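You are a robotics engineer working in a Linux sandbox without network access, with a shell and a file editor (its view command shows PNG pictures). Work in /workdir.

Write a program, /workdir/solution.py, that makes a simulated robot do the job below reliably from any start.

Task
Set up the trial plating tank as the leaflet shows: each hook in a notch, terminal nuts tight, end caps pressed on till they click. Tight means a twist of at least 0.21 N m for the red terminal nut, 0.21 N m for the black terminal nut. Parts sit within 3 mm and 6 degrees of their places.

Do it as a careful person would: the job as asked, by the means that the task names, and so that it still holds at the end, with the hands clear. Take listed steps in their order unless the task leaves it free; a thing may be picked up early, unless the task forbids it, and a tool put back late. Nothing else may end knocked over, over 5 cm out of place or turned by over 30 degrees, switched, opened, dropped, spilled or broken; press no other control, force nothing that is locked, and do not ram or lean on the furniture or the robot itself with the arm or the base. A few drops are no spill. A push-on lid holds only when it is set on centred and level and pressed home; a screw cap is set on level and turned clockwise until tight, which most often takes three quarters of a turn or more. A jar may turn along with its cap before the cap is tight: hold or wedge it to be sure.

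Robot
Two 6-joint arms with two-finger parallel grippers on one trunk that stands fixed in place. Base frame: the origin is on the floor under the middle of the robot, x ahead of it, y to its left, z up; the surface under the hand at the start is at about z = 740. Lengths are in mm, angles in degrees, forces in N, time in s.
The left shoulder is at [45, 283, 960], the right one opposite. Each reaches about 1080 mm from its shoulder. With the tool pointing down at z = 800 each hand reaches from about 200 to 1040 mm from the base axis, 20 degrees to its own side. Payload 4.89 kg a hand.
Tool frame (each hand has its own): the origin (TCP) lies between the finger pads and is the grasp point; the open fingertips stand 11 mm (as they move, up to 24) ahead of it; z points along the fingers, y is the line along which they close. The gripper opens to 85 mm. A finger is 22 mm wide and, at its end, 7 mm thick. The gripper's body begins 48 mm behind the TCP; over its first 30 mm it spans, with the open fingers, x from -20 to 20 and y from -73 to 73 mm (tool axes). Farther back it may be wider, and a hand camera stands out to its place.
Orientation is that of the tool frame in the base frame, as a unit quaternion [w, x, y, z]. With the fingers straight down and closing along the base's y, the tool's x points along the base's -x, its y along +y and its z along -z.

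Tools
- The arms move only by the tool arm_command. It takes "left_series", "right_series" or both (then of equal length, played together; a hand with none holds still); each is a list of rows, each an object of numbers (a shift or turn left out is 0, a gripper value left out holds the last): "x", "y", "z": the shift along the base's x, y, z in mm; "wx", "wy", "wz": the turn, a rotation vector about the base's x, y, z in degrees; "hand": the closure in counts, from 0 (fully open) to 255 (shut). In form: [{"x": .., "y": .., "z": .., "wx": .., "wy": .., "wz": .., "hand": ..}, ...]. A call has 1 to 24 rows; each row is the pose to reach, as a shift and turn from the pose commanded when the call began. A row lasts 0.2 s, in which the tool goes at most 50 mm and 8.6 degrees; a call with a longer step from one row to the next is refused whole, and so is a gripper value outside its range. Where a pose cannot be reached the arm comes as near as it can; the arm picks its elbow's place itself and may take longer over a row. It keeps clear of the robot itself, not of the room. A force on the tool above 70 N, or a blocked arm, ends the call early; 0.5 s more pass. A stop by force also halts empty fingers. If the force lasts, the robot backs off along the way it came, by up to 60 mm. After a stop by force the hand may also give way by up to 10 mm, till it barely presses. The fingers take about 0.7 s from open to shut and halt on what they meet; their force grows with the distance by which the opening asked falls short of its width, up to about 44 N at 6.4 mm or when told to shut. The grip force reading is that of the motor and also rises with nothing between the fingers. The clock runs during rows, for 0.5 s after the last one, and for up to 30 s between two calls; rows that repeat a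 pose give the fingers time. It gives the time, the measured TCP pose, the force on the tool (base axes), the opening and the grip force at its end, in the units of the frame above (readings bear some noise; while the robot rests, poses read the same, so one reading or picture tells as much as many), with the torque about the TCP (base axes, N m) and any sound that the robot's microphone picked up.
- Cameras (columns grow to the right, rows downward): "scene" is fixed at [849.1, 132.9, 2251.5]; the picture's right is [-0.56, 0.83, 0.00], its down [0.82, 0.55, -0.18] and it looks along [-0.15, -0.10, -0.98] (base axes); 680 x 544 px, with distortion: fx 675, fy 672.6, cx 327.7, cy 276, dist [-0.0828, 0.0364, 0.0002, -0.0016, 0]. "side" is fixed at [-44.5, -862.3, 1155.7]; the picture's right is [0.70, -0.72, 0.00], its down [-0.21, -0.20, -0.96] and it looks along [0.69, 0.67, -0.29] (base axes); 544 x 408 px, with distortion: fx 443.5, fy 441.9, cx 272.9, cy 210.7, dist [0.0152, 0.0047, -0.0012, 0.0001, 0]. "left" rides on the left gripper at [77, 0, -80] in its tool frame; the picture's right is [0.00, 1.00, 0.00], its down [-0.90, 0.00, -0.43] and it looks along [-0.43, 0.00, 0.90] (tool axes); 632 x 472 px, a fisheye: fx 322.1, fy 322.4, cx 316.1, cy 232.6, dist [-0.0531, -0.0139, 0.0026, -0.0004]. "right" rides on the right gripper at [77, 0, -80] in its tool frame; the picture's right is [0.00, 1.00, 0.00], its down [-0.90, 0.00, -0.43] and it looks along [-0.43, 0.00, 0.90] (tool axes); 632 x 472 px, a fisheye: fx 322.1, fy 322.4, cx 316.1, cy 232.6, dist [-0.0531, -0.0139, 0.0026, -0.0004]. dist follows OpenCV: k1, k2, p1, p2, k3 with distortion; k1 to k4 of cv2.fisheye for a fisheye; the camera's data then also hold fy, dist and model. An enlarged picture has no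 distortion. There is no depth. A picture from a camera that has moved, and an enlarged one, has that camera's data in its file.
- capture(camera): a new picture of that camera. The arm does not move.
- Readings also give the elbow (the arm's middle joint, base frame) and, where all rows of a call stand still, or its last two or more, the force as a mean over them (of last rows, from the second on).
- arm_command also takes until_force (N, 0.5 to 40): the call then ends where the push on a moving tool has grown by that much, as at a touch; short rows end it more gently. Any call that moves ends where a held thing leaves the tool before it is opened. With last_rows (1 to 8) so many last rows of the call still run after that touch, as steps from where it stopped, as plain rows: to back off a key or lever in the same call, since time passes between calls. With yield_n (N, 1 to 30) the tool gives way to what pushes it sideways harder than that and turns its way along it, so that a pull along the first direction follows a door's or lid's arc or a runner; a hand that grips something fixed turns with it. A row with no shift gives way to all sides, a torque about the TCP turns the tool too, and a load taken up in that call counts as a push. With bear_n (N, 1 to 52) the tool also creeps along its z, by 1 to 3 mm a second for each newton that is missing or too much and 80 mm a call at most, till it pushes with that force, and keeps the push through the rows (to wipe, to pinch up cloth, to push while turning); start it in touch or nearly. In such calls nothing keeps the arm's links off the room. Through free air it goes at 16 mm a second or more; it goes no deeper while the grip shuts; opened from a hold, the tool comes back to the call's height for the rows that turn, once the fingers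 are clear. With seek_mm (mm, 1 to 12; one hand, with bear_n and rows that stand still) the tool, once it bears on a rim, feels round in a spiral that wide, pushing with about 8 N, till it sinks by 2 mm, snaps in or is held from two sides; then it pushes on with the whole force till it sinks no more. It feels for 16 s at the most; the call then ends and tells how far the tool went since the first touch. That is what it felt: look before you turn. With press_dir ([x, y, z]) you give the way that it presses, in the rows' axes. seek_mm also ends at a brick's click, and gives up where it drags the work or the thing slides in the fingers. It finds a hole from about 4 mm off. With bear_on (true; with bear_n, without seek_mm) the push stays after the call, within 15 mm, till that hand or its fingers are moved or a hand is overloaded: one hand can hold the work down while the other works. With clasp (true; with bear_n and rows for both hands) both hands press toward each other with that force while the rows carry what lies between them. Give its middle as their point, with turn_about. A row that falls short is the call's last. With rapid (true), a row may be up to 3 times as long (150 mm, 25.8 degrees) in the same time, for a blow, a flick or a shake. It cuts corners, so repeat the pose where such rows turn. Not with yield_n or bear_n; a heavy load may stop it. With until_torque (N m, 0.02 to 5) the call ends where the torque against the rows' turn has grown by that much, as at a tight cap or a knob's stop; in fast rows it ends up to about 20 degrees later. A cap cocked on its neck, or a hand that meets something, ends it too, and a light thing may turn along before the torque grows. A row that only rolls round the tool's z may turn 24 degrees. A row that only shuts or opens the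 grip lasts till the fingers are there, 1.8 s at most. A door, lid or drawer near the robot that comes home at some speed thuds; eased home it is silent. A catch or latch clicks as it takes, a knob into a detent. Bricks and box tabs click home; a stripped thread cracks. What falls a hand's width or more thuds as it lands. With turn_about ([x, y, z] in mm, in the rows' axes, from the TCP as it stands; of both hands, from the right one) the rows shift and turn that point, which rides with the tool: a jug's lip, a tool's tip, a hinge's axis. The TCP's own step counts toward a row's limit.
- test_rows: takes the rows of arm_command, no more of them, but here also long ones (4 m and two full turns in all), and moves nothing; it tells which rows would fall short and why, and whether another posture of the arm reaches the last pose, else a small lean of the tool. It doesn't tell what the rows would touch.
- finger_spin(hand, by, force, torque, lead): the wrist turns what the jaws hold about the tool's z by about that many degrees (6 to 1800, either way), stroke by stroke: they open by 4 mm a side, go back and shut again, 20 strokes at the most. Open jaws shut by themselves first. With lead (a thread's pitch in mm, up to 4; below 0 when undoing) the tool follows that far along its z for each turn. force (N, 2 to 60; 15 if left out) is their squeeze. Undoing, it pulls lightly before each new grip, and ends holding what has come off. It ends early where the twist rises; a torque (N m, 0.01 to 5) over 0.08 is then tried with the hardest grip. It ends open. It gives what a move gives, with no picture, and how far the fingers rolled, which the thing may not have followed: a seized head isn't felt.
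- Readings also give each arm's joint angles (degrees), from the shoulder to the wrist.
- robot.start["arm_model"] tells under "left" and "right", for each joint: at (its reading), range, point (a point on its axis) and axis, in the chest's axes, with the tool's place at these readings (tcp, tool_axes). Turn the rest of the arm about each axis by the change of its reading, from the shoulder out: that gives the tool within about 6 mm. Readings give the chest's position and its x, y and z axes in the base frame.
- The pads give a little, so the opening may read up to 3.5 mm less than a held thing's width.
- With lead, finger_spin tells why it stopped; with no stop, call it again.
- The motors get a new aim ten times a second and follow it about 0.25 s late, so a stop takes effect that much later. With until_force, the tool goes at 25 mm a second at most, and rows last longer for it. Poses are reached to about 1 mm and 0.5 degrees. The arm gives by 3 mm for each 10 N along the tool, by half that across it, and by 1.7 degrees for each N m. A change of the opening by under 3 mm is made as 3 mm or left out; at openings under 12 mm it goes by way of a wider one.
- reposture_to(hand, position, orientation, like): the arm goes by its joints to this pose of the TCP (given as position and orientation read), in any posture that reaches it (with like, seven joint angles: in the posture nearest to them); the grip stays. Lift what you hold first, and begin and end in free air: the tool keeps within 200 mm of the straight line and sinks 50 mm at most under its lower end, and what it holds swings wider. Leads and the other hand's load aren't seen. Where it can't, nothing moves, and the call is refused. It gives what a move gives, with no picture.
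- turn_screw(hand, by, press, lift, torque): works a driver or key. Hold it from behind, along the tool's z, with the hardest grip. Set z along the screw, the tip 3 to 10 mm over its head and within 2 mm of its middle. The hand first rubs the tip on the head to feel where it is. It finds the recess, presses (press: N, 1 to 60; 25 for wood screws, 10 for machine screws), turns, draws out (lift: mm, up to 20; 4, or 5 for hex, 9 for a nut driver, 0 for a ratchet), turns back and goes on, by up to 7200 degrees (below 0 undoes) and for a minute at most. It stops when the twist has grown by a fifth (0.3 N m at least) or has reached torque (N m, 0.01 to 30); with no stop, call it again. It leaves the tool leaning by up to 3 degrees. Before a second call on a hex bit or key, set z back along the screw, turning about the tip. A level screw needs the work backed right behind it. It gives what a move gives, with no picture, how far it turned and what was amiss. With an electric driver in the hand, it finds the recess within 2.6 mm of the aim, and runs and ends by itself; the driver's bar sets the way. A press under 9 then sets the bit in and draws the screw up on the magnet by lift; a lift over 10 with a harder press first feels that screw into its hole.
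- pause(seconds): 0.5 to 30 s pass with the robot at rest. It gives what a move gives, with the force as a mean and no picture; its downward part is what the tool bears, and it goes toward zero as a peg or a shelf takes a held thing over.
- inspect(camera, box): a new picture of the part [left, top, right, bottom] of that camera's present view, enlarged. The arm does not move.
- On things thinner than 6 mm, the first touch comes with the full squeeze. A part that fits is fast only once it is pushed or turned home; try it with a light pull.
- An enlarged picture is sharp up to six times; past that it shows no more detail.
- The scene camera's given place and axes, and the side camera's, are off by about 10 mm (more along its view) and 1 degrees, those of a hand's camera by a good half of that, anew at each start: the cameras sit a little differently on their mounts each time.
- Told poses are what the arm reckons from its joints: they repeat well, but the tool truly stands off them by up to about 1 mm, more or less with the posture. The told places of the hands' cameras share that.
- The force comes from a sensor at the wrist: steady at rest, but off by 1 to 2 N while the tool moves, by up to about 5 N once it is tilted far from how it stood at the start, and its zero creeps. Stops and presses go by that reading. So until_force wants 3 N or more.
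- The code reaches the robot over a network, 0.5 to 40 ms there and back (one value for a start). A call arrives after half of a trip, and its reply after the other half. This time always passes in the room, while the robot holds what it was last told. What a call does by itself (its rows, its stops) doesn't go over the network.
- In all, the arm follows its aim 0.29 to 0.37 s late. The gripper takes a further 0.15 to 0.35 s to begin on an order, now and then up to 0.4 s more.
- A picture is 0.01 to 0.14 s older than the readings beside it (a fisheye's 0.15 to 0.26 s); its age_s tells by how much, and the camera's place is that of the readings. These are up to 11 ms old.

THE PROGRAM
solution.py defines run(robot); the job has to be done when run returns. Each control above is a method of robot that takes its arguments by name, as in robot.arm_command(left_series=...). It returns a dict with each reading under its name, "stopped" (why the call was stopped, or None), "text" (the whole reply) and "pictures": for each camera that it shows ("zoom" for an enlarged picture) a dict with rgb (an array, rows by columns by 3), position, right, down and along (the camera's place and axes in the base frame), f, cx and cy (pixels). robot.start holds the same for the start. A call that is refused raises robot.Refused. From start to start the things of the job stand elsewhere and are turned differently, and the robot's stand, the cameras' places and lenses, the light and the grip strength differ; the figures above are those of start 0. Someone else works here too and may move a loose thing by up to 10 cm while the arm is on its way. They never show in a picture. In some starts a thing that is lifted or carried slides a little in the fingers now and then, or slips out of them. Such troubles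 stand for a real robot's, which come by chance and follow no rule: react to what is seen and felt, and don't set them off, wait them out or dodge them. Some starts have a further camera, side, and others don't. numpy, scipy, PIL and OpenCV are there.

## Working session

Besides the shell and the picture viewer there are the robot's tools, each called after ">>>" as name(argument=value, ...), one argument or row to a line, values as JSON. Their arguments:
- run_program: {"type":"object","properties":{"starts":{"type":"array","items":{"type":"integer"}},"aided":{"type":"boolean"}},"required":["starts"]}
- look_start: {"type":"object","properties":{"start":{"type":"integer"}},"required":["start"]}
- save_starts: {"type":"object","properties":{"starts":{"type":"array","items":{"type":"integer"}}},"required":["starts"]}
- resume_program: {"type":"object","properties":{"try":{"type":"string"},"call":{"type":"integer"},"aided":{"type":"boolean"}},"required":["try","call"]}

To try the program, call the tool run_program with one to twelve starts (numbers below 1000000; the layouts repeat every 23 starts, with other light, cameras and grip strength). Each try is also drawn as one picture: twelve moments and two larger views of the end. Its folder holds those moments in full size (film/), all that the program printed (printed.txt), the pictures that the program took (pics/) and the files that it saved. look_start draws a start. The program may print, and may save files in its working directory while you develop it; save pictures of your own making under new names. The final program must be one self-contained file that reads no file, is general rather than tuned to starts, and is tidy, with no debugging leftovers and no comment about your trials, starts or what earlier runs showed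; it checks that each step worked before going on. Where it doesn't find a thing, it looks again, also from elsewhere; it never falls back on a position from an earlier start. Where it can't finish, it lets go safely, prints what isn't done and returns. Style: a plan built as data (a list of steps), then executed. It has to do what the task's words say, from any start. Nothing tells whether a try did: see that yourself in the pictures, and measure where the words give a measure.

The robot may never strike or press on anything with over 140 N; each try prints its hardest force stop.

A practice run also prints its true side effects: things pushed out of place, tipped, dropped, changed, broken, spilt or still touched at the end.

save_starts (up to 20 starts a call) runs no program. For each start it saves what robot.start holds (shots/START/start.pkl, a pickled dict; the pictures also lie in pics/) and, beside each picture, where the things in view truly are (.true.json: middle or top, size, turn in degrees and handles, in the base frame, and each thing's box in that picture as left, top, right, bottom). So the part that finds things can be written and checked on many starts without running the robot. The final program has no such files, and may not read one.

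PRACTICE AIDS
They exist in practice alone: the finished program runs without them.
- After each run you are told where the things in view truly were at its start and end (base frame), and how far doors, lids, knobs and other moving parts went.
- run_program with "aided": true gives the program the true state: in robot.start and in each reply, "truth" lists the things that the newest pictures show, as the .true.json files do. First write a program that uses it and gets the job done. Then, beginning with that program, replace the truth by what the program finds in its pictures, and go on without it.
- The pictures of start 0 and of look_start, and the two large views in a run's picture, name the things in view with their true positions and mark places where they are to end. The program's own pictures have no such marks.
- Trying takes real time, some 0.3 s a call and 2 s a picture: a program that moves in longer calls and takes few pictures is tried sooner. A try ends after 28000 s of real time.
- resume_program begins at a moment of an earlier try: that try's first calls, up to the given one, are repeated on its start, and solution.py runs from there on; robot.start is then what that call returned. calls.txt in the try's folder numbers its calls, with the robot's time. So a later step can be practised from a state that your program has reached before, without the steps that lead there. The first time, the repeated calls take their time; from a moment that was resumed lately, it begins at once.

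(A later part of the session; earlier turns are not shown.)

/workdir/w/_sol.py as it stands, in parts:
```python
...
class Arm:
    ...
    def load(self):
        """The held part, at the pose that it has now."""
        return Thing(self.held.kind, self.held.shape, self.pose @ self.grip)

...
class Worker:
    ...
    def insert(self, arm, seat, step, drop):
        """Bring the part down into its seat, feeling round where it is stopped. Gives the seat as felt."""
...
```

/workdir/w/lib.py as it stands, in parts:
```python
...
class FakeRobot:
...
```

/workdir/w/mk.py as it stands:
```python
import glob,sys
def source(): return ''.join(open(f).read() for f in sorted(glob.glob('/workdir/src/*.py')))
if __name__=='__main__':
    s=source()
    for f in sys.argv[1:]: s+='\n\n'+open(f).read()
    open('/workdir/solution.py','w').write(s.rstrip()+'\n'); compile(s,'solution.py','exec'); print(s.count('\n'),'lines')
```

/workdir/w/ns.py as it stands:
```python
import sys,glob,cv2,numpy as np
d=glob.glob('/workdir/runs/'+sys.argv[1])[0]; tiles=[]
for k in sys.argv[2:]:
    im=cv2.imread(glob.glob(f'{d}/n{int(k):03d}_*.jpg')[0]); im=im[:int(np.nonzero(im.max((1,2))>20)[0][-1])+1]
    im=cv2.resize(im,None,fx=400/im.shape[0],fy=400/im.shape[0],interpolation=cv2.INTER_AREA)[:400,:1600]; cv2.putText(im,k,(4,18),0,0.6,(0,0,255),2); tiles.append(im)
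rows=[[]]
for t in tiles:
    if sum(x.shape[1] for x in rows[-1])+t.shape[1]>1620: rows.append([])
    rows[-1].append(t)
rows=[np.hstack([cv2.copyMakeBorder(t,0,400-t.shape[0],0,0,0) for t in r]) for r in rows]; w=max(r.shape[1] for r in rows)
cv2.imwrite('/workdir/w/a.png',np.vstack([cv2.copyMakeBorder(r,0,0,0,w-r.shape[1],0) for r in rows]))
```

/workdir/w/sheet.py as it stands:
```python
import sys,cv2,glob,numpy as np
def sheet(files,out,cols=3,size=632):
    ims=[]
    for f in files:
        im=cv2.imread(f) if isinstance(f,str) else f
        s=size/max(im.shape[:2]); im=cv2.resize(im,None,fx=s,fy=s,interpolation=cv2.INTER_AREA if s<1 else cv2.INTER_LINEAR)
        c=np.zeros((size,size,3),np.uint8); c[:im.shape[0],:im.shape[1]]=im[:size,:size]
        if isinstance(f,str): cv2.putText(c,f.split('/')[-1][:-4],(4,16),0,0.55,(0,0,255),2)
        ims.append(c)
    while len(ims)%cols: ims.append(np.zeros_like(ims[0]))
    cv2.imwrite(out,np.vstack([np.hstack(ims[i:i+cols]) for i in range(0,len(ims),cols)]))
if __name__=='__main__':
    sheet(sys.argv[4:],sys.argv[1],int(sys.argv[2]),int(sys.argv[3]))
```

```bash
cd /workdir; cat src/55_detect.py
```

```text
# ---------------------------------------------------------------------------------------------
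# Finding things: guesses from corners, rods and spots of colour, tested against the pictures
# ---------------------------------------------------------------------------------------------

def corners(lines, reach):
    """For each two lines at right angles: their frame, the gap between them, and their spans in it."""
    ways, middles = unit(lines[:, 1] - lines[:, 0]), lines.mean(1)
    a, b = np.nonzero((np.abs(ways @ ways.T) < 0.1) & (cdist(middles, middles) < reach))
    longer = norm(lines[a, 1] - lines[a, 0]) > 0.8 * norm(lines[b, 1] - lines[b, 0])
    a, b = a[longer], b[longer]
    R = frame(cross(ways[a], ways[b]), ways[a])
    origin = middles[a] + ways[a] * ((middles[b] - middles[a]) * ways[a]).sum(1, keepdims=True)
    spans = np.stack([((lines[k] - origin[:, None]) * R[:, None, :, axis]).sum(2) for axis, k in enumerate((a, b))], 1)
    return pose(R, origin), ((middles[b] - origin) * R[:, :, 2]).sum(1), spans


def distinct(poses, shape, count, apart=4.0):
    """The first so many poses that differ from each other."""
    marks, kept = apply(poses, np.array([shape.bounds[0], shape.bounds[1], shape.middle + 20 * EX])), []
    left = np.ones(len(poses), bool)
    while left.any() and len(kept) < count:
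        kept.append(left.argmax())
        left &= norm(marks - marks[kept[-1]]).max(1) > apart
    return poses[kept]


def corner_guesses(shape, lines, weights, shortest, admits, count):
    """Poses that lay two edges of the shape on two of the lines, best first by the other lines they meet."""
    edges = shape.lines[norm(shape.lines[:, 1] - shape.lines[:, 0]) > shortest]
    own, own_gaps, own_spans = corners(np.vstack([edges, edges[:, ::-1]]), 1e4)
    lengths = norm(lines[:, 1] - lines[:, 0])
    usable = np.nonzero((lengths > shortest) & (lengths < 2.1 * shape.radius))[0]
    poses = [np.zeros((0, 4, 4))]
    for T, gap, spans in zip(*corners(lines[usable[np.argsort(-weights[usable])[:350]]], 1.2 * shape.radius)):
        k = np.nonzero(np.abs(own_gaps - gap) < 1.6)[0]
        shared = np.minimum(own_spans[k, :, 1], spans[:, 1]) - np.maximum(own_spans[k, :, 0], spans[:, 0])
        alike = (shared > 0.8 * np.ptp(spans, axis=1)) & (shared > 0.3 * np.ptp(own_spans[k], axis=2))
        poses.append(T @ inverse(own[k[alike.all(1)]]))
    poses = np.concatenate(poses)
    poses = poses[admits(poses)]
    cell, low = 1.2, shape.bounds[0] - 4
    high = np.minimum(shape.bounds[1], shape.lines.max((0, 1))) + 4
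    low = np.maximum(low, shape.lines.min((0, 1)) - 4)
    grid = np.zeros(((high - low) / cell).astype(int) + 1, np.uint8)
    for line in shape.lines:
        first, last = ((line.min(0) - low) / cell - 0.8).astype(int), ((line.max(0) - low) / cell + 1.8).astype(int)
        grid[tuple(map(slice, first, last))] |= np.uint8(1 << np.abs(line[1] - line[0]).argmax())
    points, whose = along_lines(lines, shape.radius / 14)
    ways, worth = unit(lines[:, 1] - lines[:, 0])[whose], np.minimum(weights, 12)[whose]
    middles, score = apply(poses, shape.middle[None])[:, 0], np.zeros(len(poses))
    patches = np.unique((middles // 25) @ (1, 1e3, 1e6), return_inverse=True)[1]
    for patch in range(patches.max(initial=-1) + 1):
        members = np.nonzero(patches == patch)[0]
        near = norm(points - middles[members].mean(0)) < shape.radius + 15
        for k in np.array_split(members, len(members) // 300 + 1):
            at = np.clip(((apply(inverse(poses[k]), points[near]) - low) / cell).astype(int), 0, np.array(grid.shape) - 1)
            bits = (np.abs(ways[near] @ poses[k, :3, :3]) > 0.985) @ (1, 2, 4)
            score[k] = ((grid[at[..., 0], at[..., 1], at[..., 2]] & bits) > 0) @ worth[near]
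    return distinct(poses[np.argsort(-score)[:20000]], shape, count)


def rod_guesses(shape, lines, weights, views, admits):
    """Poses that lay an instrument's rod along one of the lines, and its head on edges of the views."""
    length, poses = -shape.bounds[0, 2], [np.zeros((0, 4, 4))]
    spans = norm(lines[:, 1] - lines[:, 0])
    for k in [k for k in np.argsort(-weights * spans) if 20 < spans[k] < length + 5][:200]:
        for near, far in (lines[k], lines[k, ::-1]):
            axis = unit(near - far)
            poses.append(pose(frame(axis, cross(axis, (0.6, 0.1, 0.8))),
                              near + np.outer(np.arange(0, max(length - spans[k], 1), 5), axis)))
    poses = np.concatenate(poses)
    poses = poses[admits(poses)]
    rims = np.nonzero(norm(shape.points[:, :2]) > 11)[0][::4]
    found = np.reshape([glance(shape.points[rims], shape.tangents[rims], poses, view, 1.8) for view in views], (len(views), -1))
    return distinct(poses[np.argsort(-np.nansum(found, 0) / (np.isfinite(found).sum(0) + 1))], shape, 60)


def spot_guesses(shape, spot, top):
    """Poses of a round part whose head is at the spot: upright, upside down, then lying."""
    head = np.array([0, 0, min(shape.bounds[1, 2] / 2, 13)])
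    length = head[2] - shape.bounds[0, 2]
    rise = np.clip((spot[2] - top - 3) / length, 0, 0.9) if length > 40 else 0
    ways = bearing(np.arange(0, 360, 8 if length > 40 else 30)) * np.sqrt(1 - rise ** 2) + rise * EZ
    R = frame(np.vstack([EZ, -EZ, ways]), (0.6, 0.1, 0.8))
    poses = pose(R, spot - R @ head)
    lowest = apply(poses, shape.skin)[..., 2].min(1) - top
    return moved(poses, np.outer(lowest * (lowest < 5), -EZ))


def colour_spots(views, top):
    """Points in space at which several views show a small round patch of each tint."""
    peaks = {tint: [] for tint in ("red", "dark", "pale")}
    for number, view in enumerate(views):
        size = 7.5 * view.f / ((view.eye[2] - top) / max(-view.rays(view.size / 2)[2], 0.4))
        shrink = min(1, 4 / size)
        lab = cv2.resize(view.lab(), None, fx=shrink, fy=shrink, interpolation=cv2.INTER_AREA)
        for tint, (blend, least) in zip(peaks, (((0, 1, 0), 5), ((-1, 0, -0.5), 5), ((0.1, 0, -1), 0.9))):
            smooth = cv2.GaussianBlur(lab @ np.float32(blend), (0, 0), size * shrink)
            xx, yy, xy = (cv2.Sobel(smooth, cv2.CV_32F, *order) / 4 for order in ((2, 0), (0, 2), (1, 1)))
            bulge = (-(xx + yy) / 2 - np.hypot((xx - yy) / 2, xy)) * 2 * (size * shrink) ** 2
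            rows, columns = np.nonzero((bulge == cv2.dilate(bulge, np.ones((9, 9)))) & (bulge > least))
            best = np.argsort(-bulge[rows, columns])[:30]
            rays = view.rays((np.c_[columns, rows][best] + 0.5) / shrink - 0.5)
            peaks[tint] += [np.r_[number, view.eye, ray, b] for ray, b in zip(rays, bulge[rows, columns][best])]
    return {tint: crossings(np.array(rays).reshape(-1, 8), top) for tint, rays in peaks.items()}


def crossings(rays, top, within=7.0):
    """Points that sight lines (view number, eye, direction, strength) of several views pass, each
    with the sum of their strengths. Points just over the bench need fewer of them."""
    number, eye, way = rays[:, 0], rays[:, 1:4], rays[:, 4:7]
    a, b = np.nonzero((number[:, None] < number) & (way @ way.T < 0.985))
    normal = cross(way[a], way[b])
    ranges = (cross(eye[b] - eye[a], way[b]) * normal).sum(1) / (normal * normal).sum(1)
    points = eye[a] + way[a] * ranges[:, None]
    points = points[(np.abs(((eye[b] - eye[a]) * unit(normal)).sum(1)) < 4) & (ranges > 80)
                    & (points[:, 2] > top + 18) & (points[:, 2] < top + 170)]
    low = eye + way * ((top + 11 - eye[:, 2]) / np.minimum(way[:, 2], -0.1))[:, None]
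    points, bonus = np.vstack([low, points]), np.r_[np.full(len(low), 1.6), np.ones(len(points))]
    ranges = points @ way.T - (eye * way).sum(1)
    votes = np.maximum(1 - (cdist(points, eye, "sqeuclidean") - ranges ** 2) / within ** 2, 0) * bonus[:, None]
    found, sums = [], votes.sum(1)
    while len(points) and len(found) < 120 and sums.max() > 2.1:
        k = sums.argmax()
        used = votes[k] > 0
        across = np.eye(3) - way[used, :, None] * way[used, None]
        spot = low[used].mean(0) if k < len(low) else np.linalg.solve(across.sum(0), (across @ eye[used, :, None]).sum(0))[:, 0]
        found.append((spot, rays[used, 7].sum()))
        sums -= votes[:, used].sum(1)
        votes[:, used] = 0
    return found


def tint_of(points, views, others):
    """What the thing at these points looks to be made of."""
    colours = [np.zeros((0, 3))]
    for view in views:
        columns, rows = view.project(points[view.sees(points, others)])[0].round().astype(int).T
        colours.append(view.rgb[rows, columns] + 4.0)
    colours = np.concatenate(colours)
    if not len(colours):
        return None
    level = np.median([np.percentile(view.rgb[::16, ::16, 1], 75) for view in views])
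    green, blue, light = np.median(np.c_[colours[:, 1:] / colours[:, :2], colours[:, 1] / level], axis=0)
    if green < 0.74:
        return "red" if blue > 0.8 else "copper"
    if blue < 0.62:
        return "brass"
    return "blue" if green > 1.35 and blue > 1.25 else "dark" if light < 0.45 else "grey" if light < 0.8 else "pale"


STEEL = ("dark", "grey", "pale")
TINTS = {"heater": ("red",), "air pipe": ("blue",), "thermometer": STEEL + ("brass", "copper"),
         "anode bar": ("copper", "red"), "cathode bar": ("brass",), "red nut": ("red", "copper"),
         "black nut": STEEL[:2], "cap": STEEL[1:], "panel": ("brass",), "anode": STEEL}
SPOTS = {"heater": "red", "red nut": "red", "black nut": "dark", "cap": "pale"}


def twins(kind, T):
    """The pose and others that look much like it."""
    middle = SHAPES[kind].middle
    if kind in HANGERS:
        turns = [((0, 9.8, 0), EZ, 180), ((0, 9.8, -69.5), EY, 180), ((0, 9.8, -69.5), EX, 180)]
        turns += [((0, 9.8, -103.5), EX, angle) for angle in (-12, -6, 6, 12)]
    elif kind in BARS:
        turns = [(middle, EX, angle) for angle in (90, 180, 270)]
    elif kind == "heater":
        turns = [(middle, EZ, angle) for angle in range(30, 180, 30)]
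    else:
        turns = [] if kind in INSTRUMENTS + FIXTURES else [(middle, EX, 180)]
    return [T] + [T @ shift(*point) @ turn(axis, angle) @ shift(*np.negative(point)) for point, axis, angle in turns]


class Finder:
    """Finds things in one set of views."""

    def __init__(self, world, views):
        self.world, self.views = world, views
        self._lines = self._spots = None

    @property
    def lines(self):
        return self.unexplained(170)

    def unexplained(self, height):
        """Those lines in space, up to a height, that no known thing accounts for."""
        if self._lines is None:
            self._lines = raise_lines(self.views, self.world.top, 2.3 if len(self.views) > 9 else 1.7)
        lines, weights = self._lines
        points = np.linspace(lines[:, 0], lines[:, 1], 5, axis=1)
        gap = self.world.gaps(points, 0, far=3, bench=False, clutter=False)
        free = ((gap < 1.8).sum(1) < 4) & (points[..., 2].min(1) < self.world.top + height)
        return lines[free], weights[free]

    def spots(self, tint):
        """Spots of a tint that no known thing accounts for, the plainest first."""
        if self._spots is None:
            self._spots = colour_spots(self.views, self.world.top)
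        found = [(strength / (1 + sum(view.sees(spot[None], self.world.things)[0] for view in self.views)), spot)
                 for spot, strength in self._spots[tint] if 2 < self.world.gaps(spot[None], 0, bench=False, clutter=False)[0]
                 and self.world.gaps(spot[None], 0)[0] < 24]
        return [spot for _, spot in sorted(found, key=lambda pair: -pair[0])]

    def possible(self, kind, poses, give=4.0, skip=()):
        """Which poses stand in nothing else, and do not float."""
        if kind in FIXTURES:
            facing = (poses[:, 0, 0] > 0.8) | (kind != "shelf")
            return facing & (poses[:, 2, 2] > 0.997) & (np.abs(poses[:, 2, 3] - self.world.top) < 7)
        shape = SHAPES[kind]
        skin = apply(poses, shape.sparse_skin)
        lowest = skin[..., 2].min(1) - self.world.top
        result = (lowest > -give) & (lowest < 150)
        cores = apply(poses[result], shape.cores)
        result[result] = ((self.world.clearance(skin[result], 0, skip, far=22) < 20)
                          & (self.world.clearance(cores, 0, skip, far=2, clutter=False) > 1.5 - give))
        return result

    def showing(self, shape, T, others, count):
        """The views that show most of a thing, from different sides."""
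        points = apply(T, shape.points[::max(1, len(shape.points) // 24)])
        worth = np.array([view.sees(points, others).mean() for view in self.views])
        ways, chosen = unit(np.reshape([view.eye for view in self.views], (-1, 3)) - points.mean(0)), []
        while len(chosen) < count and worth.max(initial=0) > 0.04:
            chosen.append(worth.argmax())
            worth = worth * np.clip(angle_between(ways, ways[chosen[-1]]) / 30, 0.3, 1)
            worth[chosen] = 0
        return [self.views[k] for k in chosen]

    def tested(self, kind, T, rough=False, skip=()):
        """The thing that a guess leads to; its score is 0 if that cannot be."""
        shape, others = SHAPES[kind], self.world.without(*skip)
        views = self.showing(shape, T, others, 4 if rough else 12)
        slack = (20, 20, 5, 0.05, 0.05, 30) if kind in FIXTURES else FREE
        thin = max(1, len(shape.points) // (70 if rough else 500))
        T = slid(shape, T, views, others) if rough and kind in SMALL else T
        T, tally = fit(shape, T, views, others, (3, 1.5, 0.8) if rough else (2, 1.2, 0.7, 0.5), slack, thin=thin)
        sound = len(views) > 1 and self.possible(kind, T[None], 2.5, skip)[0]
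        sound = sound and (kind in FIXTURES or tint_of(apply(T, shape.cores), views, others) in TINTS[kind])
        thing = Thing(kind, shape, T, support(tally) * sound * (1.3 if kind == "thermometer" else 1))
        if sound and kind in NUTS and T[2, 2] < 0.9:
            boss = apply(T, 6.5 * bearing(np.arange(0, 360, 45)) - 0.1 * EZ)
            thing.score += 0.09 if tint_of(boss, views, others + [thing]) in ("brass", "copper") else -0.09
        return thing

    def best_twin(self, kinds, T, skip=()):
        found = [self.tested(kind, twin, False, skip) for kind in kinds for twin in twins(kind, T)
                 if self.possible(kind, twin[None], 6, skip)[0]]
        return max(found, key=lambda thing: thing.score, default=Thing(kinds[0], SHAPES[kinds[0]], T))

    def guesses(self, kind):
        """Batches of poses to try, the likeliest first."""
        shape, things = SHAPES[kind], self.world.things
        if len(shape.boxes):
            shortest, count = (30, 10) if kind in FIXTURES else (8, 70 if kind in HANGERS else 25)
            yield corner_guesses(shape, *self.lines, shortest, lambda poses: self.possible(kind, poses), count)
        if kind in INSTRUMENTS:
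            yield [stand.pose @ shift(0, y, 110.2) @ turn(EZ, roll)
                   for stand in self.world.all("stand") for y in (-58, 0, 58) for roll in (0, 60, 120)]
            yield rod_guesses(shape, *self.lines, self.views, lambda poses: self.possible(kind, poses, 6))
        if kind in SPOTS:
            probe, poses = SHAPES["cap"], []
            for rank, spot in enumerate(self.spots(SPOTS[kind])):
                T = pose(None, spot - probe.middle)
                if rank < 12 or tint_of(apply(T, probe.cores), self.showing(probe, T, things, 6), things) in TINTS[kind]:
                    poses.append(spot_guesses(shape, spot, self.world.top))
            poses = np.reshape(poses, (len(poses), -1 if poses else 3, 4, 4))
            for batch in (poses[:12, :2], poses[12:, 0], poses[:4, 2:], poses[4:24 if kind in SMALL else 0, 2:]):
                batch = batch.reshape(-1, 4, 4)
                yield batch[self.possible(kind, batch, 6)]

    def find(self, kind, count, least):
        """Add up to so many things of a kind to the world, and give them."""
        found = []
        for batch in self.guesses(kind):
            for guess in sorted((self.tested(kind, T, True) for T in batch), key=lambda thing: -thing.score)[:count + 8]:
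                if (guess.score > least - 0.1 and self.possible(kind, guess.pose[None], 2.5)[0]
                        and all(norm(guess.middle - other.middle) > 9 for other in self.world.all(kind))):
                    thing = self.best_twin([kind], guess.pose)
                    if thing.score > least:
                        self.add(thing)
                        found.append(thing)
                    if len(found) == count:
                        return found
        return found

    def add(self, thing):
        self.world.things.append(thing)
        if thing.kind == "tank":
            self.world.top = thing.pose[2, 3]
        if thing.kind == "shelf":
            self.world.things.append(Thing("leaflet", SHAPES["leaflet"], thing.pose @ LEAFLET_ON_SHELF))
```

```bash
cd /workdir; python3 w/tr.py '021_start2' | cut -c690-2600; echo; python3 w/tr.py '021_start3' | cut -c690-2600; echo; python3 w/tr.py '021_start4' | cut -c690-2600; echo; python3 w/tr.py '021_start1' | cut -c690-2600
```

```text
-0.0] n29>s1, #6 ks8,T #7 kr<c306 arm_command stopped in row 11 (right hand): the held thing left the tool; the commanded pose is now the measured one><HEARD thud><c306 the right arm did not get there (stopped in row 11 (right hand): the held thing left the tool; the commanded p><LOAD right 0.00 27.20 <black nut [563,-282,879] z[0.45,-0.78,0.43] s0.00>>(SEARCH)(comb)[[<black nut [620,-375,752] z[0.1,-1.0,0.01] s0.47>]](cf) kr(cf) kr<c381 the right arm did not get there (None)>r<c383 the right arm did not get there (None)>r<c385 the right arm did not get there (None)>r<c387 the right arm did not get there (None)>r<c389 the right arm did not get there (None)>r<c391 the right arm did not get there (None)>r<c393 the right arm did not get there (None)>r<c395 the right arm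 did not get there (None)>r<c397 the right arm did not get there (None)>r<c399 the right arm did not get there (None)>r<c401 the right arm did not get there (None)>r<c403 the right arm did not get there (None)>r<c405 the right arm did not get there (None)>r<c407 the right arm did not get there (None)>r<c409 the right arm did not get there (None)>r<c411 the right arm did not get there (None)>r<c413 the right arm did not get there (None)>r<c415 the right arm did not get there (None)>r<c417 the right arm did not get there (None)> #19r<c419 the right arm did not get there (None)>r<c421 the right arm did not get there (None)>r<c423 the right arm did not get there (None)>r<c425 the right arm did not get there (None)>r<c427 the right arm did not get there (None)>r<c429 the right arm did not get there (None)>r<c431 the right arm did not get there (None)>r<c433 the right arm did not get there (None)>r<c435 the right arm did not get there (None)>r<c437 the right arm did not get there (None)>r<c439 the right arm did not get there (None)>r<c

,29.6,-0.6] n24>hs<al 0.61 [2.8,1.6]>s1, #5 k<shut 14.40>r(cf) k<c438 stopped in row 7 (right hand): the held thing left the tool; the commanded pose is now the measured one><c438 the right arm was stopped in row 7 (right hand): the held thing left the tool; the commanded pose is now the m><LOAD right 0.00 13.20 <anode bar [400,299,780] z[0.01,0.0,1.0] s0.00>>(SEARCH)(comb)[[<anode bar [400,299,747] z[0.01,-0.0,1.0] s0.70>]] ks<g2 0.63 0.63 [0.1,0.4,-2.1,0.8,-0.2,-0.1] n33>0, #6 ks<g2 0.33 0.33 [0.1,-0.3,1.0,-0.1,0.3,0.0] n37>8,T #7 ks8,T #8 ks8,T #9 ks2,* #10 ks2,* #11 kr(cf) ks1,* #12 k<c702 stopped in row 14 (right hand): the held thing left the tool; the commanded pose is now the measured one><c702 the right arm was stopped in row 14 (right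 hand): the held thing left the tool; the commanded pose is now the ><LOAD right 0.00 38.00 <panel [551,-304,814] z[0.87,0.44,0.23] s0.00>>(SEARCH)(comb)[[<panel [494,-312,744] z[0.77,0.6,0.22] s0.60>]] khs-1, #13 kr(cf) khs-0, #14 khs0, #15 k<sight F 0.10 n78>(cf(comb)[[<anode [530,-192,745] z[-0.66,-0.72,0.22] s0.68>]] no) khs<al 0.12 None>(reloc)<c983 the tank was not found again>s<al 0.11 None>(reloc)<c1001 the tank was not found again>s<al 0.13 None>(reloc)<c1020 the tank was not found again>s<al 0.11 None>(reloc)<c1038 the tank was not found again>s<al 0.10 None>(reloc)<c1056 the tank was not found again>s<al 0.12 None>(reloc)<c1074 the tank was not found again>s<al 0.13 None>(reloc)<c1091 the tank was not found again>s<al 0.13 None>(reloc)<c1109 the tank was not found again>s<al 0.15 None>(reloc)<c1128 the tank was not found again>s<al 0.12 None>(reloc)<c1145 the tank was not found again>s<al 0.13 None>(reloc)<c1163 the tank was not found again>s<al 0.12 None>(reloc)<c1181 the tank was not found again>r(cf(comb)[[<anode [393,-236,745] z[-0.16,-0

of the cathode bar> k<t8:13>(cf)<c337 the fingers did not get hold of the cathode bar> k(cf)<c356 the fingers did not get hold of the cathode bar> k<t8:15>(cf)<c374 the fingers did not get hold of the cathode bar> k<t8:10>(cf)<c392 the fingers did not get hold of the cathode bar> k<t8:16>(cf)<c410 the fingers did not get hold of the cathode bar> k<t8:5>(cf)<c429 the fingers did not get hold of the cathode bar> k(cf)<c448 the fingers did not get hold of the cathode bar> k(cf)<c467 the fingers did not get hold of the cathode bar> k<g2 0.30 0.31 [0.0,0.0,0.0,0.0,0.0,0.0] n37>r(cf) ks1, #5 ks0, #6 ks8,T #7 ks8,T #8 kr(cf) ks8,T #9 ks3,* #10 ks2,* #11 ks2,* #12 khs-1, #13 khs1, #14 khs1, #15 khs-0, #16 ks7, #17 khs-1, #18 k<shut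 20.10><g2 0.33 0.70 [0.7,1.5,-0.0,0.5,-9.1,1.1] n103>r(cf) khs0, #19 review<ss True 0.41 [-0.1,1.1,-1.0,-0.8,-0.8,-75.0] n111> #19 END@2576

s0, #18 SLIDEtank<t12:68>(reloc)<c912 the tank was not found again> k<g2 0.13 0.68 [2.8,0.4,-1.8,-3.7,-17.3,-0.0] n93>r(cf) khs0, #19 SLIDEtank<t30:45>(reloc) SLIDEtank<t30:40><t12:67>(reloc) SLIDEtank<t30:33>(reloc) SLIDEtank<t30:27>(reloc)<c1093 the tank was not found again> SLIDEtank<t30:23>(reloc) SLIDEtank<t30:20>(reloc) SLIDEtank<t30:15>(reloc) review<ss False 0.59 [0.2,0.0,0.3,0.0,0.4,168.5] n100><ss False 0.74 [0.5,0.1,0.3,0.0,0.3,166.2] n101>(cf)<ss True 0.43 [-0.2,0.1,-0.5,-0.1,0.1,-75.0] n102> #0 ks1, .. review<ss True 0.45 [-0.2,0.1,-0.6,-0.3,0.3,-74.9] n115> #19 END@2705
```

```bash
cd /workdir; cat > w/calls.py <<'E'
"""calls.py RUN from to: readings per call"""
import sys,glob,pickle,numpy as np
np.set_printoptions(precision=1,suppress=True,linewidth=200)
from scipy.spatial.transform import Rotation
d=glob.glob('/workdir/runs/'+sys.argv[1])[0]; f=open(d+'/snaps.pkl','rb'); a,b=int(sys.argv[2]),int(sys.argv[3]); hands=sys.argv[4:] or ['right','left']
while True:
    try: s=pickle.load(f)
    except EOFError: break
    if a<=s['call']<=b:
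        r=s['readings']
        print(s['call'],s['name'][:5],s['opts'],*[f"{h[0]}{np.array(r[h+'_position'])} z{(Rotation.from_quat(r[h+'_orientation'],scalar_first=True).as_matrix()[:,2]*100).round().astype(int)} o{r[h+'_opening']} F{np.array(r[h+'_ft_force'])} q{np.array(r[h+'_joint angles']).round().astype(int)}" for h in hands],(r['stopped'] or '')[:60],r.get('heard') or '')
E
python3 w/calls.py 021_start7 386 394 right; python3 w/calls.py 021_start2 376 384 right;  python3 w/calls.py 021_start1 402 408 left; grep -n "^ *\(381\|383\) " runs/021_start2/calls.txt | head; head -3 runs/021_start2/calls.txt
```

```text
386 arm_c {} r[ 715.2 -244.2  908.1] z[   0    0 -100] o28.4 F[ 0.6 -0.1  1.3] q[  4  30   0  86 117  90   2]  snap
387 arm_c {'until_force': 12} r[ 715.  -243.8  978.3] z[   0    0 -100] o28.4 F[ 0.7 -0.1  0.2] q[  4  27   0  81 108  90   2]  
388 arm_c {} r[ 714.9 -243.7  978.3] z[   0    0 -100] o0.0 F[ 0.6 -0.5  0.5] q[  4  27   0  81 108  90   2]  
389 arm_c {'until_force': 5} r[ 715.6 -243.9  922.6] z[   0    0 -100] o0.0 F[0.3 0.2 0.7] q[  4  30   0  85 115  90   2]  
390 arm_c {'until_force': 28} r[ 715.6 -244.   916.8] z[   1    0 -100] o0.0 F[-0.9 -0.7  4.2] q[  4  30   0  86 116  90   2] stopped in row 21 (right hand): the force on the tool change 
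391 arm_c {} r[ 715.4 -245.4  919.7] z[   1    0 -100] o0.0 F[ 0.3 -0.2  0.8] q[  4  30   0  86 116  90   2]  
392 arm_c {'until_force': 40} r[ 715.4 -244.2  916.6] z[   1    0 -100] o0.0 F[-4.8 -4.3 35.1] q[  4  30   0  86 116  90   2]  
393 arm_c {} r[ 714.6 -243.6  961. ] z[  -1    0 -100] o0.0 F[0.6 0.  0.3] q[  4  28   0  82 109  90   2]  
394 arm_c {} r[ 714.7 -243.4  961. ] z[  -1    0 -100] o0.0 F[0.4 0.2 0.8] q[  4  28   0  82 109  90   2]  
376 arm_c {} r[ 617.8 -397.9  770.9] z[ 11  73 -68] o26.9 F[-1.2 -1.  -1.6] q[ -30   35    0  114  128   47 -140]  
377 arm_c {'until_force': 12} r[ 617.5 -397.6  840.9] z[ 11  73 -68] o26.9 F[-1.  -1.6 -2. ] q[ -30   26    0  113  118   47 -140]  
378 pause {'seconds': 0.5} r[ 617.5 -397.6  840.8] z[ 11  73 -68] o26.9 F[-1.  -1.5 -2.1] q[ -30   26    0  113  118   47 -140]  
380 arm_c {} r[ 629.6   13.9 1039.1] z[ -9  22 -97] o26.9 F[-0.7 -1.  -0.8] q[ 22  28   0  71  99  76 -93]  
381 arm_c {} r[379.2 229.6 839.3] z[ 36 -57 -74] o26.9 F[3.3 0.1 0.2] q[ 64  56   0  55  85 125 -51]  
382 pause {'seconds': 0.5} r[379.4 229.5 839.4] z[ 36 -57 -74] o26.9 F[2.8 0.4 0.4] q[ 64  56   0  55  85 125 -51]  
383 arm_c {} r[379.3 229.5 839.4] z[ 36 -57 -74] o26.9 F[3.4 0.5 0.2] q[ 64  56   0  55  85 125 -51]  
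384 pause {'seconds': 0.5} r[379.3 229.5 839.4] z[ 36 -57 -74] o26.9 F[2.6 0.6 0.2] q[ 64  56   0  55  85 125 -51]  
402 arm_c {} l[ 350.5 -417.9  848.2] z[-17 -70 -70] o31.6 F[ 0.4 -1.7 -0.7] q[ 53  54   0  74 162  56   9]  
403 arm_c {} l[ 347.9 -393.6  851.7] z[-20 -75 -63] o31.6 F[ 0.3 -1.7 -0.8] q[ 51  53   0  81 170  51  37]  
404 pause {'seconds': 0.5} l[ 348.3 -393.2  851.4] z[-20 -75 -63] o31.6 F[ 0.3 -1.7 -0.6] q[ 51  53   0  81 170  51  37]  
406 arm_c {} l[ 324.8 -427.9  852.1] z[ -4 -61 -79] o31.6 F[ 0.2 -1.1 -0.2] q[ 58  52   0  73 158  69  46]  
407 arm_c {} l[ 322.5 -480.1  862.2] z[  5 -39 -92] o31.6 F[-0.9 -0.9 -0.9] q[ 64  60   0  49 131  82  75]  
408 arm_c {} l[ 322.8 -480.2  862.4] z[  5 -40 -92] o31.6 F[-0.5 -0.6 -0.8] q[ 64  60   0  49 131  82  75]  
381:381 906.2 s arm_command
383:383 908.3 s arm_command
1 4.9 s arm_command
2 6.6 s arm_command
3 7.9 s arm_command
```

```bash
cd /workdir; python3 w/calls.py 021_start7 380 386 right; python3 w/calls.py 021_start8 426 437 right; python3 w/calls.py 021_start0 1 2000 right | grep -B3 snap | cut -c1-150
```

```text
382 arm_c {} r[ 714.7 -243.4  939.8] z[   0    0 -100] o17.6 F[ 0.6 -0.3  0.4] q[  4  28   0  84 113  90   2]  
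383 arm_c {} r[ 715.1 -244.8  939.7] z[   0    0 -100] o17.6 F[ 0.7 -0.5  0.2] q[  4  28   0  84 113  90   1]  
384 arm_c {} r[ 714.2 -244.5  939.8] z[   0    0 -100] o17.6 F[0.8 0.1 0.3] q[  4  28   0  84 113  90   2]  
385 arm_c {'until_force': 5} r[ 715.2 -244.2  908.1] z[   0    0 -100] o17.6 F[ 0.2 -0.1  1.8] q[  4  30   0  86 117  90   2] stopped in row 18 (right hand): the force on the tool change 
386 arm_c {} r[ 715.2 -244.2  908.1] z[   0    0 -100] o28.4 F[ 0.6 -0.1  1.3] q[  4  30   0  86 117  90   2]  snap
426 arm_c {} r[593.4  62.3 938.4] z[   0    0 -100] o18.0 F[ 0.4  0.5 -0.6] q[ 32  34   0  76 110  90   5]  
427 arm_c {} r[593.4  62.3 938.3] z[   0    0 -100] o18.0 F[ 0.2  0.5 -0.4] q[ 32  34   0  76 110  90   5]  
428 arm_c {} r[593.4  62.3 938.4] z[   0    1 -100] o18.0 F[ 0.6  0.7 -0.4] q[ 31  34   0  76 110  90   5]  
429 arm_c {'until_force': 5} r[594.   62.8 905.6] z[   0    0 -100] o18.0 F[0.3 0.3 0.9] q[ 32  36   0  78 114  90   5] stopped in row 18 (right hand): the force on the tool change 
430 arm_c {} r[593.9  62.8 905.6] z[   0    0 -100] o28.1 F[0.6 0.4 0.1] q[ 32  36   0  78 114  90   5]  snap
431 arm_c {'until_force': 12} r[593.8  62.5 975.5] z[   0    0 -100] o28.1 F[ 0.5  0.6 -0.4] q[ 32  32   0  72 105  90   5]  
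432 arm_c {} r[593.8  62.5 975.6] z[   0    0 -100] o0.0 F[ 0.5  0.4 -0.6] q[ 32  32   0  72 105  90   5]  
433 arm_c {'until_force': 5} r[593.5  63.3 921.6] z[   0    0 -100] o0.0 F[0.6 0.2 0.2] q[ 32  35   0  77 112  90   5]  
434 arm_c {'until_force': 28} r[594.   63.2 916.5] z[   1    0 -100] o0.0 F[ 0.6 -0.3  1.3] q[ 32  35   0  78 113  90   5] stopped in row 22 (right hand): the force on the tool change 
435 arm_c {} r[593.6  62.4 918.8] z[   0   -1 -100] o0.0 F[ 0.6 -0.1 -0.7] q[ 32  35   0  77 112  90   5]  
436 arm_c {'until_force': 40} r[594.2  63.  916.3] z[   1   -1 -100] o0.0 F[-5.5 -4.6 34.1] q[ 32  35   0  77 112  90   5]  
437 arm_c {} r[593.2  62.6 958.2] z[   0    0 -100] o0.0 F[ 0.6  0.3 -0.4] q[ 31  33   0  74 107  90   5]  
379 arm_c {'until_force': 12} r[755.  -42.7 974.9] z[   0    0 -100] o28.3 F[ 0.1  0.6 -1. ] q[19 43  0 54 97 90  4]  
380 arm_c {} r[755.1 -42.7 974.9] z[   0    0 -100] o0.0 F[ 0.3  0.5 -1.1] q[19 43  0 54 97 90  4]  
381 arm_c {'until_force': 5} r[753.9 -42.3 921.6] z[   0    0 -100] o0.0 F[ 0.4 -0.5  0.1] q[ 19  45   0  60 104  90   4]  
382 arm_c {'until_force': 28} r[753.7 -42.4 915. ] z[   0    0 -100] o0.0 F[-1.2  0.1  3.6] q[ 19  45   0  60 105  90   5] stopped in row 24 (right ha
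--
407 arm_c {'until_force': 12} r[499.4 -20.5 975.8] z[   0   -1 -100] o28.3 F[ 0.3  0.7 -1.1] q[ 29  16   0  96 112  90   0]  
408 arm_c {} r[499.4 -20.4 975.8] z[   0   -1 -100] o0.0 F[ 0.3  0.8 -1.4] q[ 29  16   0  96 112  90   0]  
409 arm_c {'until_force': 5} r[499.1 -20.2 922.4] z[   0   -1 -100] o0.0 F[-0.3  0.4  0.2] q[ 29  19   0 101 120  90   0]  
410 arm_c {'until_force': 28} r[499.2 -19.3 915.3] z[   0    0 -100] o0.0 F[0.3 0.  1.5] q[ 29  20   0 102 122  90   0] stopped in row 23 (right hand)
--
435 arm_c {'until_force': 12} r[ 725.2 -139.1  980.4] z[   0    0 -100] o28.3 F[ 0.2  0.1 -1.2] q[ 12  33   0  72 104  90  -2]  
436 arm_c {} r[ 725.2 -139.1  980.5] z[   0    0 -100] o0.0 F[ 0.2  0.3 -1.4] q[ 12  33   0  72 104  90  -2]  
437 arm_c {'until_force': 5} r[ 725.5 -138.2  921.4] z[   0    0 -100] o0.0 F[ 0.1  0.2 -0.5] q[ 12  35   0  76 112  90  -2]  
438 arm_c {'until_force': 28} r[ 725.3 -137.8  915.2] z[   1    0 -100] o0.0 F[-0.5  0.4  3.2] q[ 12  35   0  77 113  90  -2] stopped in row 23 (right
```

```bash
cd /workdir; ls runs/021_start8 | grep -v '^n[0-9]'; python3 w/calls.py 021_start8 1 440 right | grep -B1 -e snap -e "'until_force': 28" | cut -c1-110;  python3 w/calls.py 021_start7 1 394 right | grep -B1 -e snap -e "'until_force': 28" | cut -c1-110; for s in 1 3 4 5; do python3 w/calls.py 021_start$s 1 2000 | grep -e snap | cut -c1-60; done
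```

```text
calls.txt
film
film.png
log.json
pics
printed.txt
snaps.pkl
solution.py
state.pkl
survey.pkl
trace.txt
320 arm_c {'until_force': 5} r[494.7  69.4 921.9] z[   0    0 -100] o0.0 F[0.8 0.6 0. ] q[ 36  27   0  90 116 
321 arm_c {'until_force': 28} r[494.6  70.2 915.4] z[   1    0 -100] o0.0 F[-0.2  0.2  2.5] q[ 37  27   0  91 
--
377 arm_c {'until_force': 5} r[ 526.3 -183.9  921.9] z[   0    0 -100] o0.0 F[0.4 0.2 0.2] q[ 12  10   0 113 1
378 arm_c {'until_force': 28} r[ 527.  -183.4  915.1] z[   0    0 -100] o0.0 F[0.6 0.3 1.3] q[ 12  11   0 113 
--
429 arm_c {'until_force': 5} r[594.   62.8 905.6] z[   0    0 -100] o18.0 F[0.3 0.3 0.9] q[ 32  36   0  78 114
430 arm_c {} r[593.9  62.8 905.6] z[   0    0 -100] o28.1 F[0.6 0.4 0.1] q[ 32  36   0  78 114  90   5]  snap
--
433 arm_c {'until_force': 5} r[593.5  63.3 921.6] z[   0    0 -100] o0.0 F[0.6 0.2 0.2] q[ 32  35   0  77 112 
434 arm_c {'until_force': 28} r[594.   63.2 916.5] z[   1    0 -100] o0.0 F[ 0.6 -0.3  1.3] q[ 32  35   0  78 
332 arm_c {'until_force': 5} r[656.7   3.6 923. ] z[   0    0 -100] o0.0 F[ 0.1 -0.1  0.6] q[ 25  36   0  74 1
333 arm_c {'until_force': 28} r[657.8   3.3 915.8] z[   0    0 -100] o0.0 F[ 0.  -0.4  3.7] q[ 25  37   0  74 
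--
385 arm_c {'until_force': 5} r[ 715.2 -244.2  908.1] z[   0    0 -100] o17.6 F[ 0.2 -0.1  1.8] q[  4  30   0  
386 arm_c {} r[ 715.2 -244.2  908.1] z[   0    0 -100] o28.4 F[ 0.6 -0.1  1.3] q[  4  30   0  86 117  90   2] 
--
389 arm_c {'until_force': 5} r[ 715.6 -243.9  922.6] z[   0    0 -100] o0.0 F[0.3 0.2 0.7] q[  4  30   0  85 1
390 arm_c {'until_force': 28} r[ 715.6 -244.   916.8] z[   1    0 -100] o0.0 F[-0.9 -0.7  4.2] q[  4  30   0  
351 arm_c {'until_force': 28} r[552.9 -49.1 915.5] z[   1   
380 arm_c {'until_force': 28} r[ 591.9 -301.7  915.6] z[   1
544 arm_c {'until_force': 28} r[652.9 -53.5 915.4] z[   0   
605 arm_c {'until_force': 28} r[455.   -9.5 915.3] z[   1   
633 arm_c {'until_force': 28} r[708.   14.8 915.1] z[   0   
690 arm_c {'until_force': 28} r[465.4  90.9 915.3] z[   1   
718 arm_c {'until_force': 28} r[568.7 110.  915.4] z[   0   
748 arm_c {'until_force': 28} r[ 706.9 -227.4  962.9] z[-59 
778 arm_c {'until_force': 28} r[668.1 115.3 915.5] z[   1   
313 arm_c {'until_force': 28} r[553.7  57.7 915.6] z[   0   
341 arm_c {'until_force': 28} r[ 599.9 -192.4  915.4] z[   1
369 arm_c {'until_force': 28} r[654.   57.3 915.4] z[   1   
```

```bash
cd /workdir; python3 - <<'E'
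import sys; sys.path.insert(0,'w')
from lib import *
r=FakeRobot(2); print(r.start['arm_model']['right']['range'], r.start['arm_model']['left']['range'], r.start['arm_model']['right']['point'][0])
import pickle
Q=[]
for d in glob.glob('runs/02[01]*'):
    if not os.path.exists(d+'/snaps.pkl'): continue
    f=open(d+'/snaps.pkl','rb')
    while True:
        try: s=pickle.load(f)
        except EOFError: break
        for h in ('right','left'):
            q=s['readings'][h+'_joint angles']
            if q[0]>56: Q.append((d[-6:],h,*np.round(q).astype(int).tolist(),*np.round(s['readings'][h+'_position']).astype(int).tolist()))
for q in sorted(set(Q),key=lambda q:-q[2])[:30]: print(q)
E
python3 w/tr.py 021_start1 11 11 -v | cut -c1-250 | head -30; python3 w/tr.py 021_start1 13 13 -v | cut -c1-250 | head -5;  python3 w/calls.py 021_start1 582 584 left;
```

```text
[[-170.0, 170.0], [-95.0, 112.0], [0.0, 0.0], [2.0, 164.0], [-66.0, 273.0], [-170.0, 170.0], [-175.0, 175.0]] [[-170.0, 170.0], [-95.0, 112.0], [0.0, 0.0], [2.0, 164.0], [-66.0, 273.0], [-170.0, 170.0], [-175.0, 175.0]] [60.0, -420.0, 0.0]
('start1', 'left', 68, 68, 0, 25, 102, 94, -158, 296, -480, 883)
('start1', 'left', 68, 68, 0, 25, 102, 94, -158, 295, -481, 883)
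('start1', 'left', 68, 68, 0, 25, 102, 94, -154, 296, -481, 882)
('start8', 'right', 67, 62, 0, 39, 77, 120, -129, 346, 290, 857)
('start1', 'left', 66, 63, 0, 32, 106, 90, -155, 303, -473, 902)
('start8', 'right', 66, 55, 0, 51, 90, 120, -100, 352, 281, 862)
('start1', 'left', 66, 63, 0, 32, 106, 90, -155, 303, -472, 902)
('start1', 'left', 66, 63, 0, 32, 107, 90, -155, 303, -473, 902)
('start3', 'left', 65, 57, 0, 45, 80, 118, 79, 360, -269, 872)
('start3', 'left', 65, 68, 0, 23, 62, 118, 120, 365, -289, 875)
('start1', 'left', 64, 66, 0, 37, 117, 85, -23, 318, -481, 836)
('start1', 'left', 64, 60, 0, 48, 130, 83, 76, 322, -480, 863)
('start1', 'left', 64, 66, 0, 36, 116, 83, -31, 317, -482, 835)
('start1', 'left', 64, 67, 0, 36, 115, 83, -31, 317, -483, 834)
('start1', 'left', 64, 60, 0, 48, 130, 83, 76, 323, -480, 863)
('start1', 'left', 64, 66, 0, 36, 115, 83, -31, 317, -482, 834)
('start1', 'left', 64, 67, 0, 35, 114, 82, -32, 318, -484, 835)
('start1', 'left', 64, 60, 0, 49, 131, 82, 75, 322, -480, 862)
('start1', 'left', 64, 66, 0, 36, 116, 83, -32, 317, -483, 835)
('start1', 'left', 64, 66, 0, 37, 116, 85, -23, 318, -481, 836)
('start1', 'left', 64, 60, 0, 49, 131, 82, 75, 323, -480, 862)
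('start2', 'right', 64, 56, 0, 55, 85, 125, -51, 379, 230, 839)
('start1', 'right', 64, 54, 0, 59, 66, 119, -114, 317, 145, 840)
('start8', 'right', 64, 49, 0, 69, 112, 115, 4, 359, 262, 829)
('start1', 'left', 64, 67, 0, 36, 115, 82, -32, 317, -482, 835)
('start1', 'left', 64, 66, 0, 37, 117, 84, -39, 313, -482, 837)
('start1', 'left', 64, 66, 0, 37, 116, 82, -31, 316, -482, 835)
('start3', 'right', 64, 33, 0, 81, 128, 104, 38, 320, 279, 954)
('start1', 'left', 64, 66, 0, 37, 116, 84, -43, 313, -481, 839)
('start1', 'left', 64, 67, 0, 35, 115, 82, -32, 317, -483, 835)
021_start1 
#11@1197
 c381 > pick pick cap l c5.5 w18 tip[0,-2,4] rel15 tilt14 at[316,-505,739] | sight True 0.62 [-0.1,-1.4,0.1] n44
 c387 > confirm <cap [316,-506,748] z[-0.01,-0.01,1.0] s0.63>
 c392 > comb [316.11,-506.38,754.0] 110 None [] | = find [<cap [316,-505,750] z[-0.01,0.0,1.0] s0.57>] | = confirm False
 c407 ! pick the left arm did not get there (None)
 c407 > pick pick cap l c5.5 w18 tip[0,-2,4] rel15 tilt15 at[316,-505,741] | sight True 0.62 [-0.1,-0.2,0.0] n45
 c416 > confirm <cap [316,-506,750] z[-0.01,0.0,1.0] s0.57>
 c421 > comb [315.89,-505.62,754.0] 110 None [] | = find [<cap [316,-505,750] z[-0.01,0.0,1.0] s0.59>] | = confirm False
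 c436 ! pick the fingers did not get hold of the cap
 c436 > pick pick cap l c5.5 w18 tip[0,-2,4] rel15 tilt15 at[316,-505,741] | sight True 0.61 [0.0,-0.5,0.1] n46
 c445 > confirm <cap [316,-506,750] z[-0.01,0.0,1.0] s0.59>
 c450 > comb [315.91,-505.86,754.0] 110 None [] | = find [<cap [316,-505,750] z[-0.02,0.0,1.0] s0.59>] | = confirm False
 c463 ! pick the fingers did not get hold of the cap
 c463 > pick pick cap l c5.5 w18 tip[0,-2,4] rel15 tilt15 at[316,-505,741]
 c465 ! pick the left arm did not get there (None)
 c465 > pick pick cap r c6.6 w18 tip[-2,3,5] rel30 tilt29 at[316,-505,741] | sight True 0.62 [0.0,-0.4,-0.0] n47 | unshifted True 0.56 17.60 n48
 c479 > put_down rest cap r c4.8 w18 tip[-2,3,5] rel30 tilt30 at[350,50,741] | unshifted True 0.56 17.60 n49
 c486 > confirm <cap [350,50,759] z[0.01,-0.0,1.0] s0.59>
 c501 > comb [350.04,49.93,754.0] 110 None n5 | = find [<cap [350,50,749] z[-0.0,-0.0,1.0] s0.68>] | = confirm False
 c518 > pick pick cap r c1.1 w18 tip[0,0,7] rel0 tilt0 at[350,50,740] | sight True 0.63 [0.1,-0.3,-0.0] n50 | unshifted True 0.63 18.00 n51
 c530 > seat seat cap r c0.0 w18 tip[0,0,7] rel0 tilt0 at[653,-54,873] | align 0.63 [-0.2,-0.1] [[1.0,0.2]] | gauge 2 0.56 0.56 [0.1,0.0,-0.2,0.0,-0.1,-0.0] n52 | lower 1.99 [-0.4,0.0,1.1] | HEARD snap | touch 28 16.28
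#11@2679
021_start1 
#13@1520
 c580 > pick pick panel l c4.9 w20 tip[0,0,6] rel30 tilt60 at[478,-397,751]
 c584 ! pick the left arm did not get there (None)
 c584 > pick pick panel r c5.0 w38 tip[0,4,-90] rel75 tilt3 at[712,-444,763] | sight True 0.76 [0.3,0.6,-0.1] n58 | unshifted True 0.55 38.00 n59
582 arm_c {} l[ 401.2  -27.  1222.1] z[ 52 -42 -75] o34.8 F[-0.9 -0.7  0. ] q[ 39 -11   0 107 138  90 101]  
583 arm_c {} l[ 470.5 -302.4  989.9] z[ 74 -23 -63] o34.8 F[-2.  -0.4  0.5] q[ 60  42   0  79 163 122 -61]  
584 arm_c {} l[ 454.  -336.4  930.6] z[ 77 -21 -60] o34.8 F[-1.6 -1.   0.4] q[ 63  50   0  75 167 126 -87]  
```

```bash
cd /workdir; python3 w/tr.py 021_start4 4 4 -v | cut -c1-220 | grep -v "> confirm\|^ c[0-9]* ! " | head -24; python3 w/ns.py 021_start4 17 18 20 36 37
```

```text
021_start4 
#4@270
 c137 > pick pick cathode bar l c2.2 w13 tip[35,0,5] rel30 tilt30 at[730,290,740] | sight True 0.74 [0.2,0.2,0.1] n18 | touch 8 15.82
 c156 > pick pick cathode bar l c4.7 w13 tip[34,0,4] rel30 tilt30 at[729,290,740] | sight True 0.74 [-0.7,0.1,0.7] n19 | touch 8 16.44
 c174 > pick pick cathode bar l c7.2 w13 tip[36,0,7] rel30 tilt30 at[730,290,740] | sight True 0.74 [-0.2,0.0,0.4] n20 | touch 8 13.27
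 c192 > pick pick cathode bar l c7.5 w13 tip[65,0,7] rel15 tilt15 at[730,290,740] | sight True 0.73 [0.3,0.2,0.3] n21 | touch 8 4.98 | touch 4 4.99
 c211 > pick pick cathode bar l c9.0 w13 tip[65,0,7] rel15 tilt15 at[729,290,740] | sight True 0.75 [-0.6,0.1,0.1] n22 | touch 4 4.26
 c230 > pick pick cathode bar l c9.5 w13 tip[35,0,5] rel30 tilt30 at[729,290,740] | sight True 0.75 [-0.2,0.0,0.3] n23 | touch 8 15.19
 c248 > pick pick cathode bar l c10.4 w13 tip[65,0,1] rel0 tilt1 at[730,290,740] | sight True 0.77 [0.6,-0.2,-0.1] n24 | touch 8 12.73
 c266 > pick pick cathode bar l c10.9 w13 tip[34,0,4] rel30 tilt30 at[729,290,740] | sight True 0.74 [-0.6,0.1,0.6] n25 | touch 8 16.06
 c284 > pick pick cathode bar l c11.7 w13 tip[65,0,7] rel15 tilt15 at[730,290,740] | sight True 0.75 [-0.7,0.0,0.0] n26 | touch 8 4.30 | touch 4 4.27
 c301 > pick pick cathode bar l c12.6 w13 tip[36,0,7] rel30 tilt30 at[729,290,740] | sight True 0.74 [0.3,0.1,0.2] n27 | touch 8 13.26
 c319 > pick pick cathode bar l c13.4 w13 tip[65,0,1] rel0 tilt1 at[730,290,741] | sight True 0.77 [0.4,0.1,-0.1] n28 | touch 8 12.89
 c337 > pick pick cathode bar l c14.1 w13 tip[65,0,7] rel15 tilt15 at[730,290,740] | sight True 0.75 [-0.7,0.5,0.1] n29 | touch 4 4.11
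 c356 > pick pick cathode bar l c14.2 w13 tip[34,0,4] rel30 tilt30 at[729,290,741] | sight True 0.74 [-0.3,-0.0,0.0] n30 | touch 8 15.44
 c374 > pick pick cathode bar l c15.1 w13 tip[63,0,1] rel15 tilt15 at[729,290,740] | sight True 0.76 [-0.5,0.1,-0.1] n31 | touch 8 10.31
 c392 > pick pick cathode bar l c16.0 w13 tip[34,0,4] rel30 tilt30 at[729,290,741] | sight True 0.74 [-0.7,0.2,0.2] n32 | touch 8 15.77
 c410 > pick pick cathode bar l c8.6 w15 tip[-11,0,8] rel45 tilt45 at[729,290,740] | sight True 0.75 [0.0,0.0,-0.1] n33 | touch 8 5.34 | touch 4 5.43
 c429 > pick pick cathode bar l c8.6 w15 tip[-6,1,3] rel7 tilt8 at[730,290,741] narrow | sight True 0.68 [-0.2,0.2,0.1] n34 | touch 4 2.56
 c448 > pick pick cathode bar l c7.9 w15 tip[-65,1,3] rel7 tilt8 at[729,290,740] | sight True 0.69 [0.2,-0.0,0.3] n35 | touch 4 2.55
 c467 > pick pick cathode bar l c9.2 w15 tip[-31,0,11] rel45 tilt45 at[729,290,740] | sight True 0.76 [0.3,0.3,0.0] n36 | touch 4 2.23 | gauge 2 0.30 0.31 [0.0,0.0,0.0,0.0,0.0,0.0] n37
 c483 > put_down rest cathode bar l c5.3 w14 tip[-31,0,12] rel45 tilt45 at[350,50,741] | touch 4 7.27
 c501 > pick pick cathode bar r c1.2 w13 tip[-18,0,1] rel0 tilt0 at[348,52,741] | sight True 0.74 [0.4,0.2,0.2] n38 | unshifted True 0.65 13.90 n39
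 c514 > seat seat cathode bar r c0.0 w13 tip[-18,0,0] rel0 tilt0 at[626,-13,863] | align 0.67 [-0.3,0.4] [[-0.3,0.6]] | gauge 2 0.64 0.64 [-0.0,-0.3,-0.1,-1.1,-0.0,-0.3] n40 | lower 1.26 [0.6,-0.2,-3.0] | align 0.61 [-0.
```

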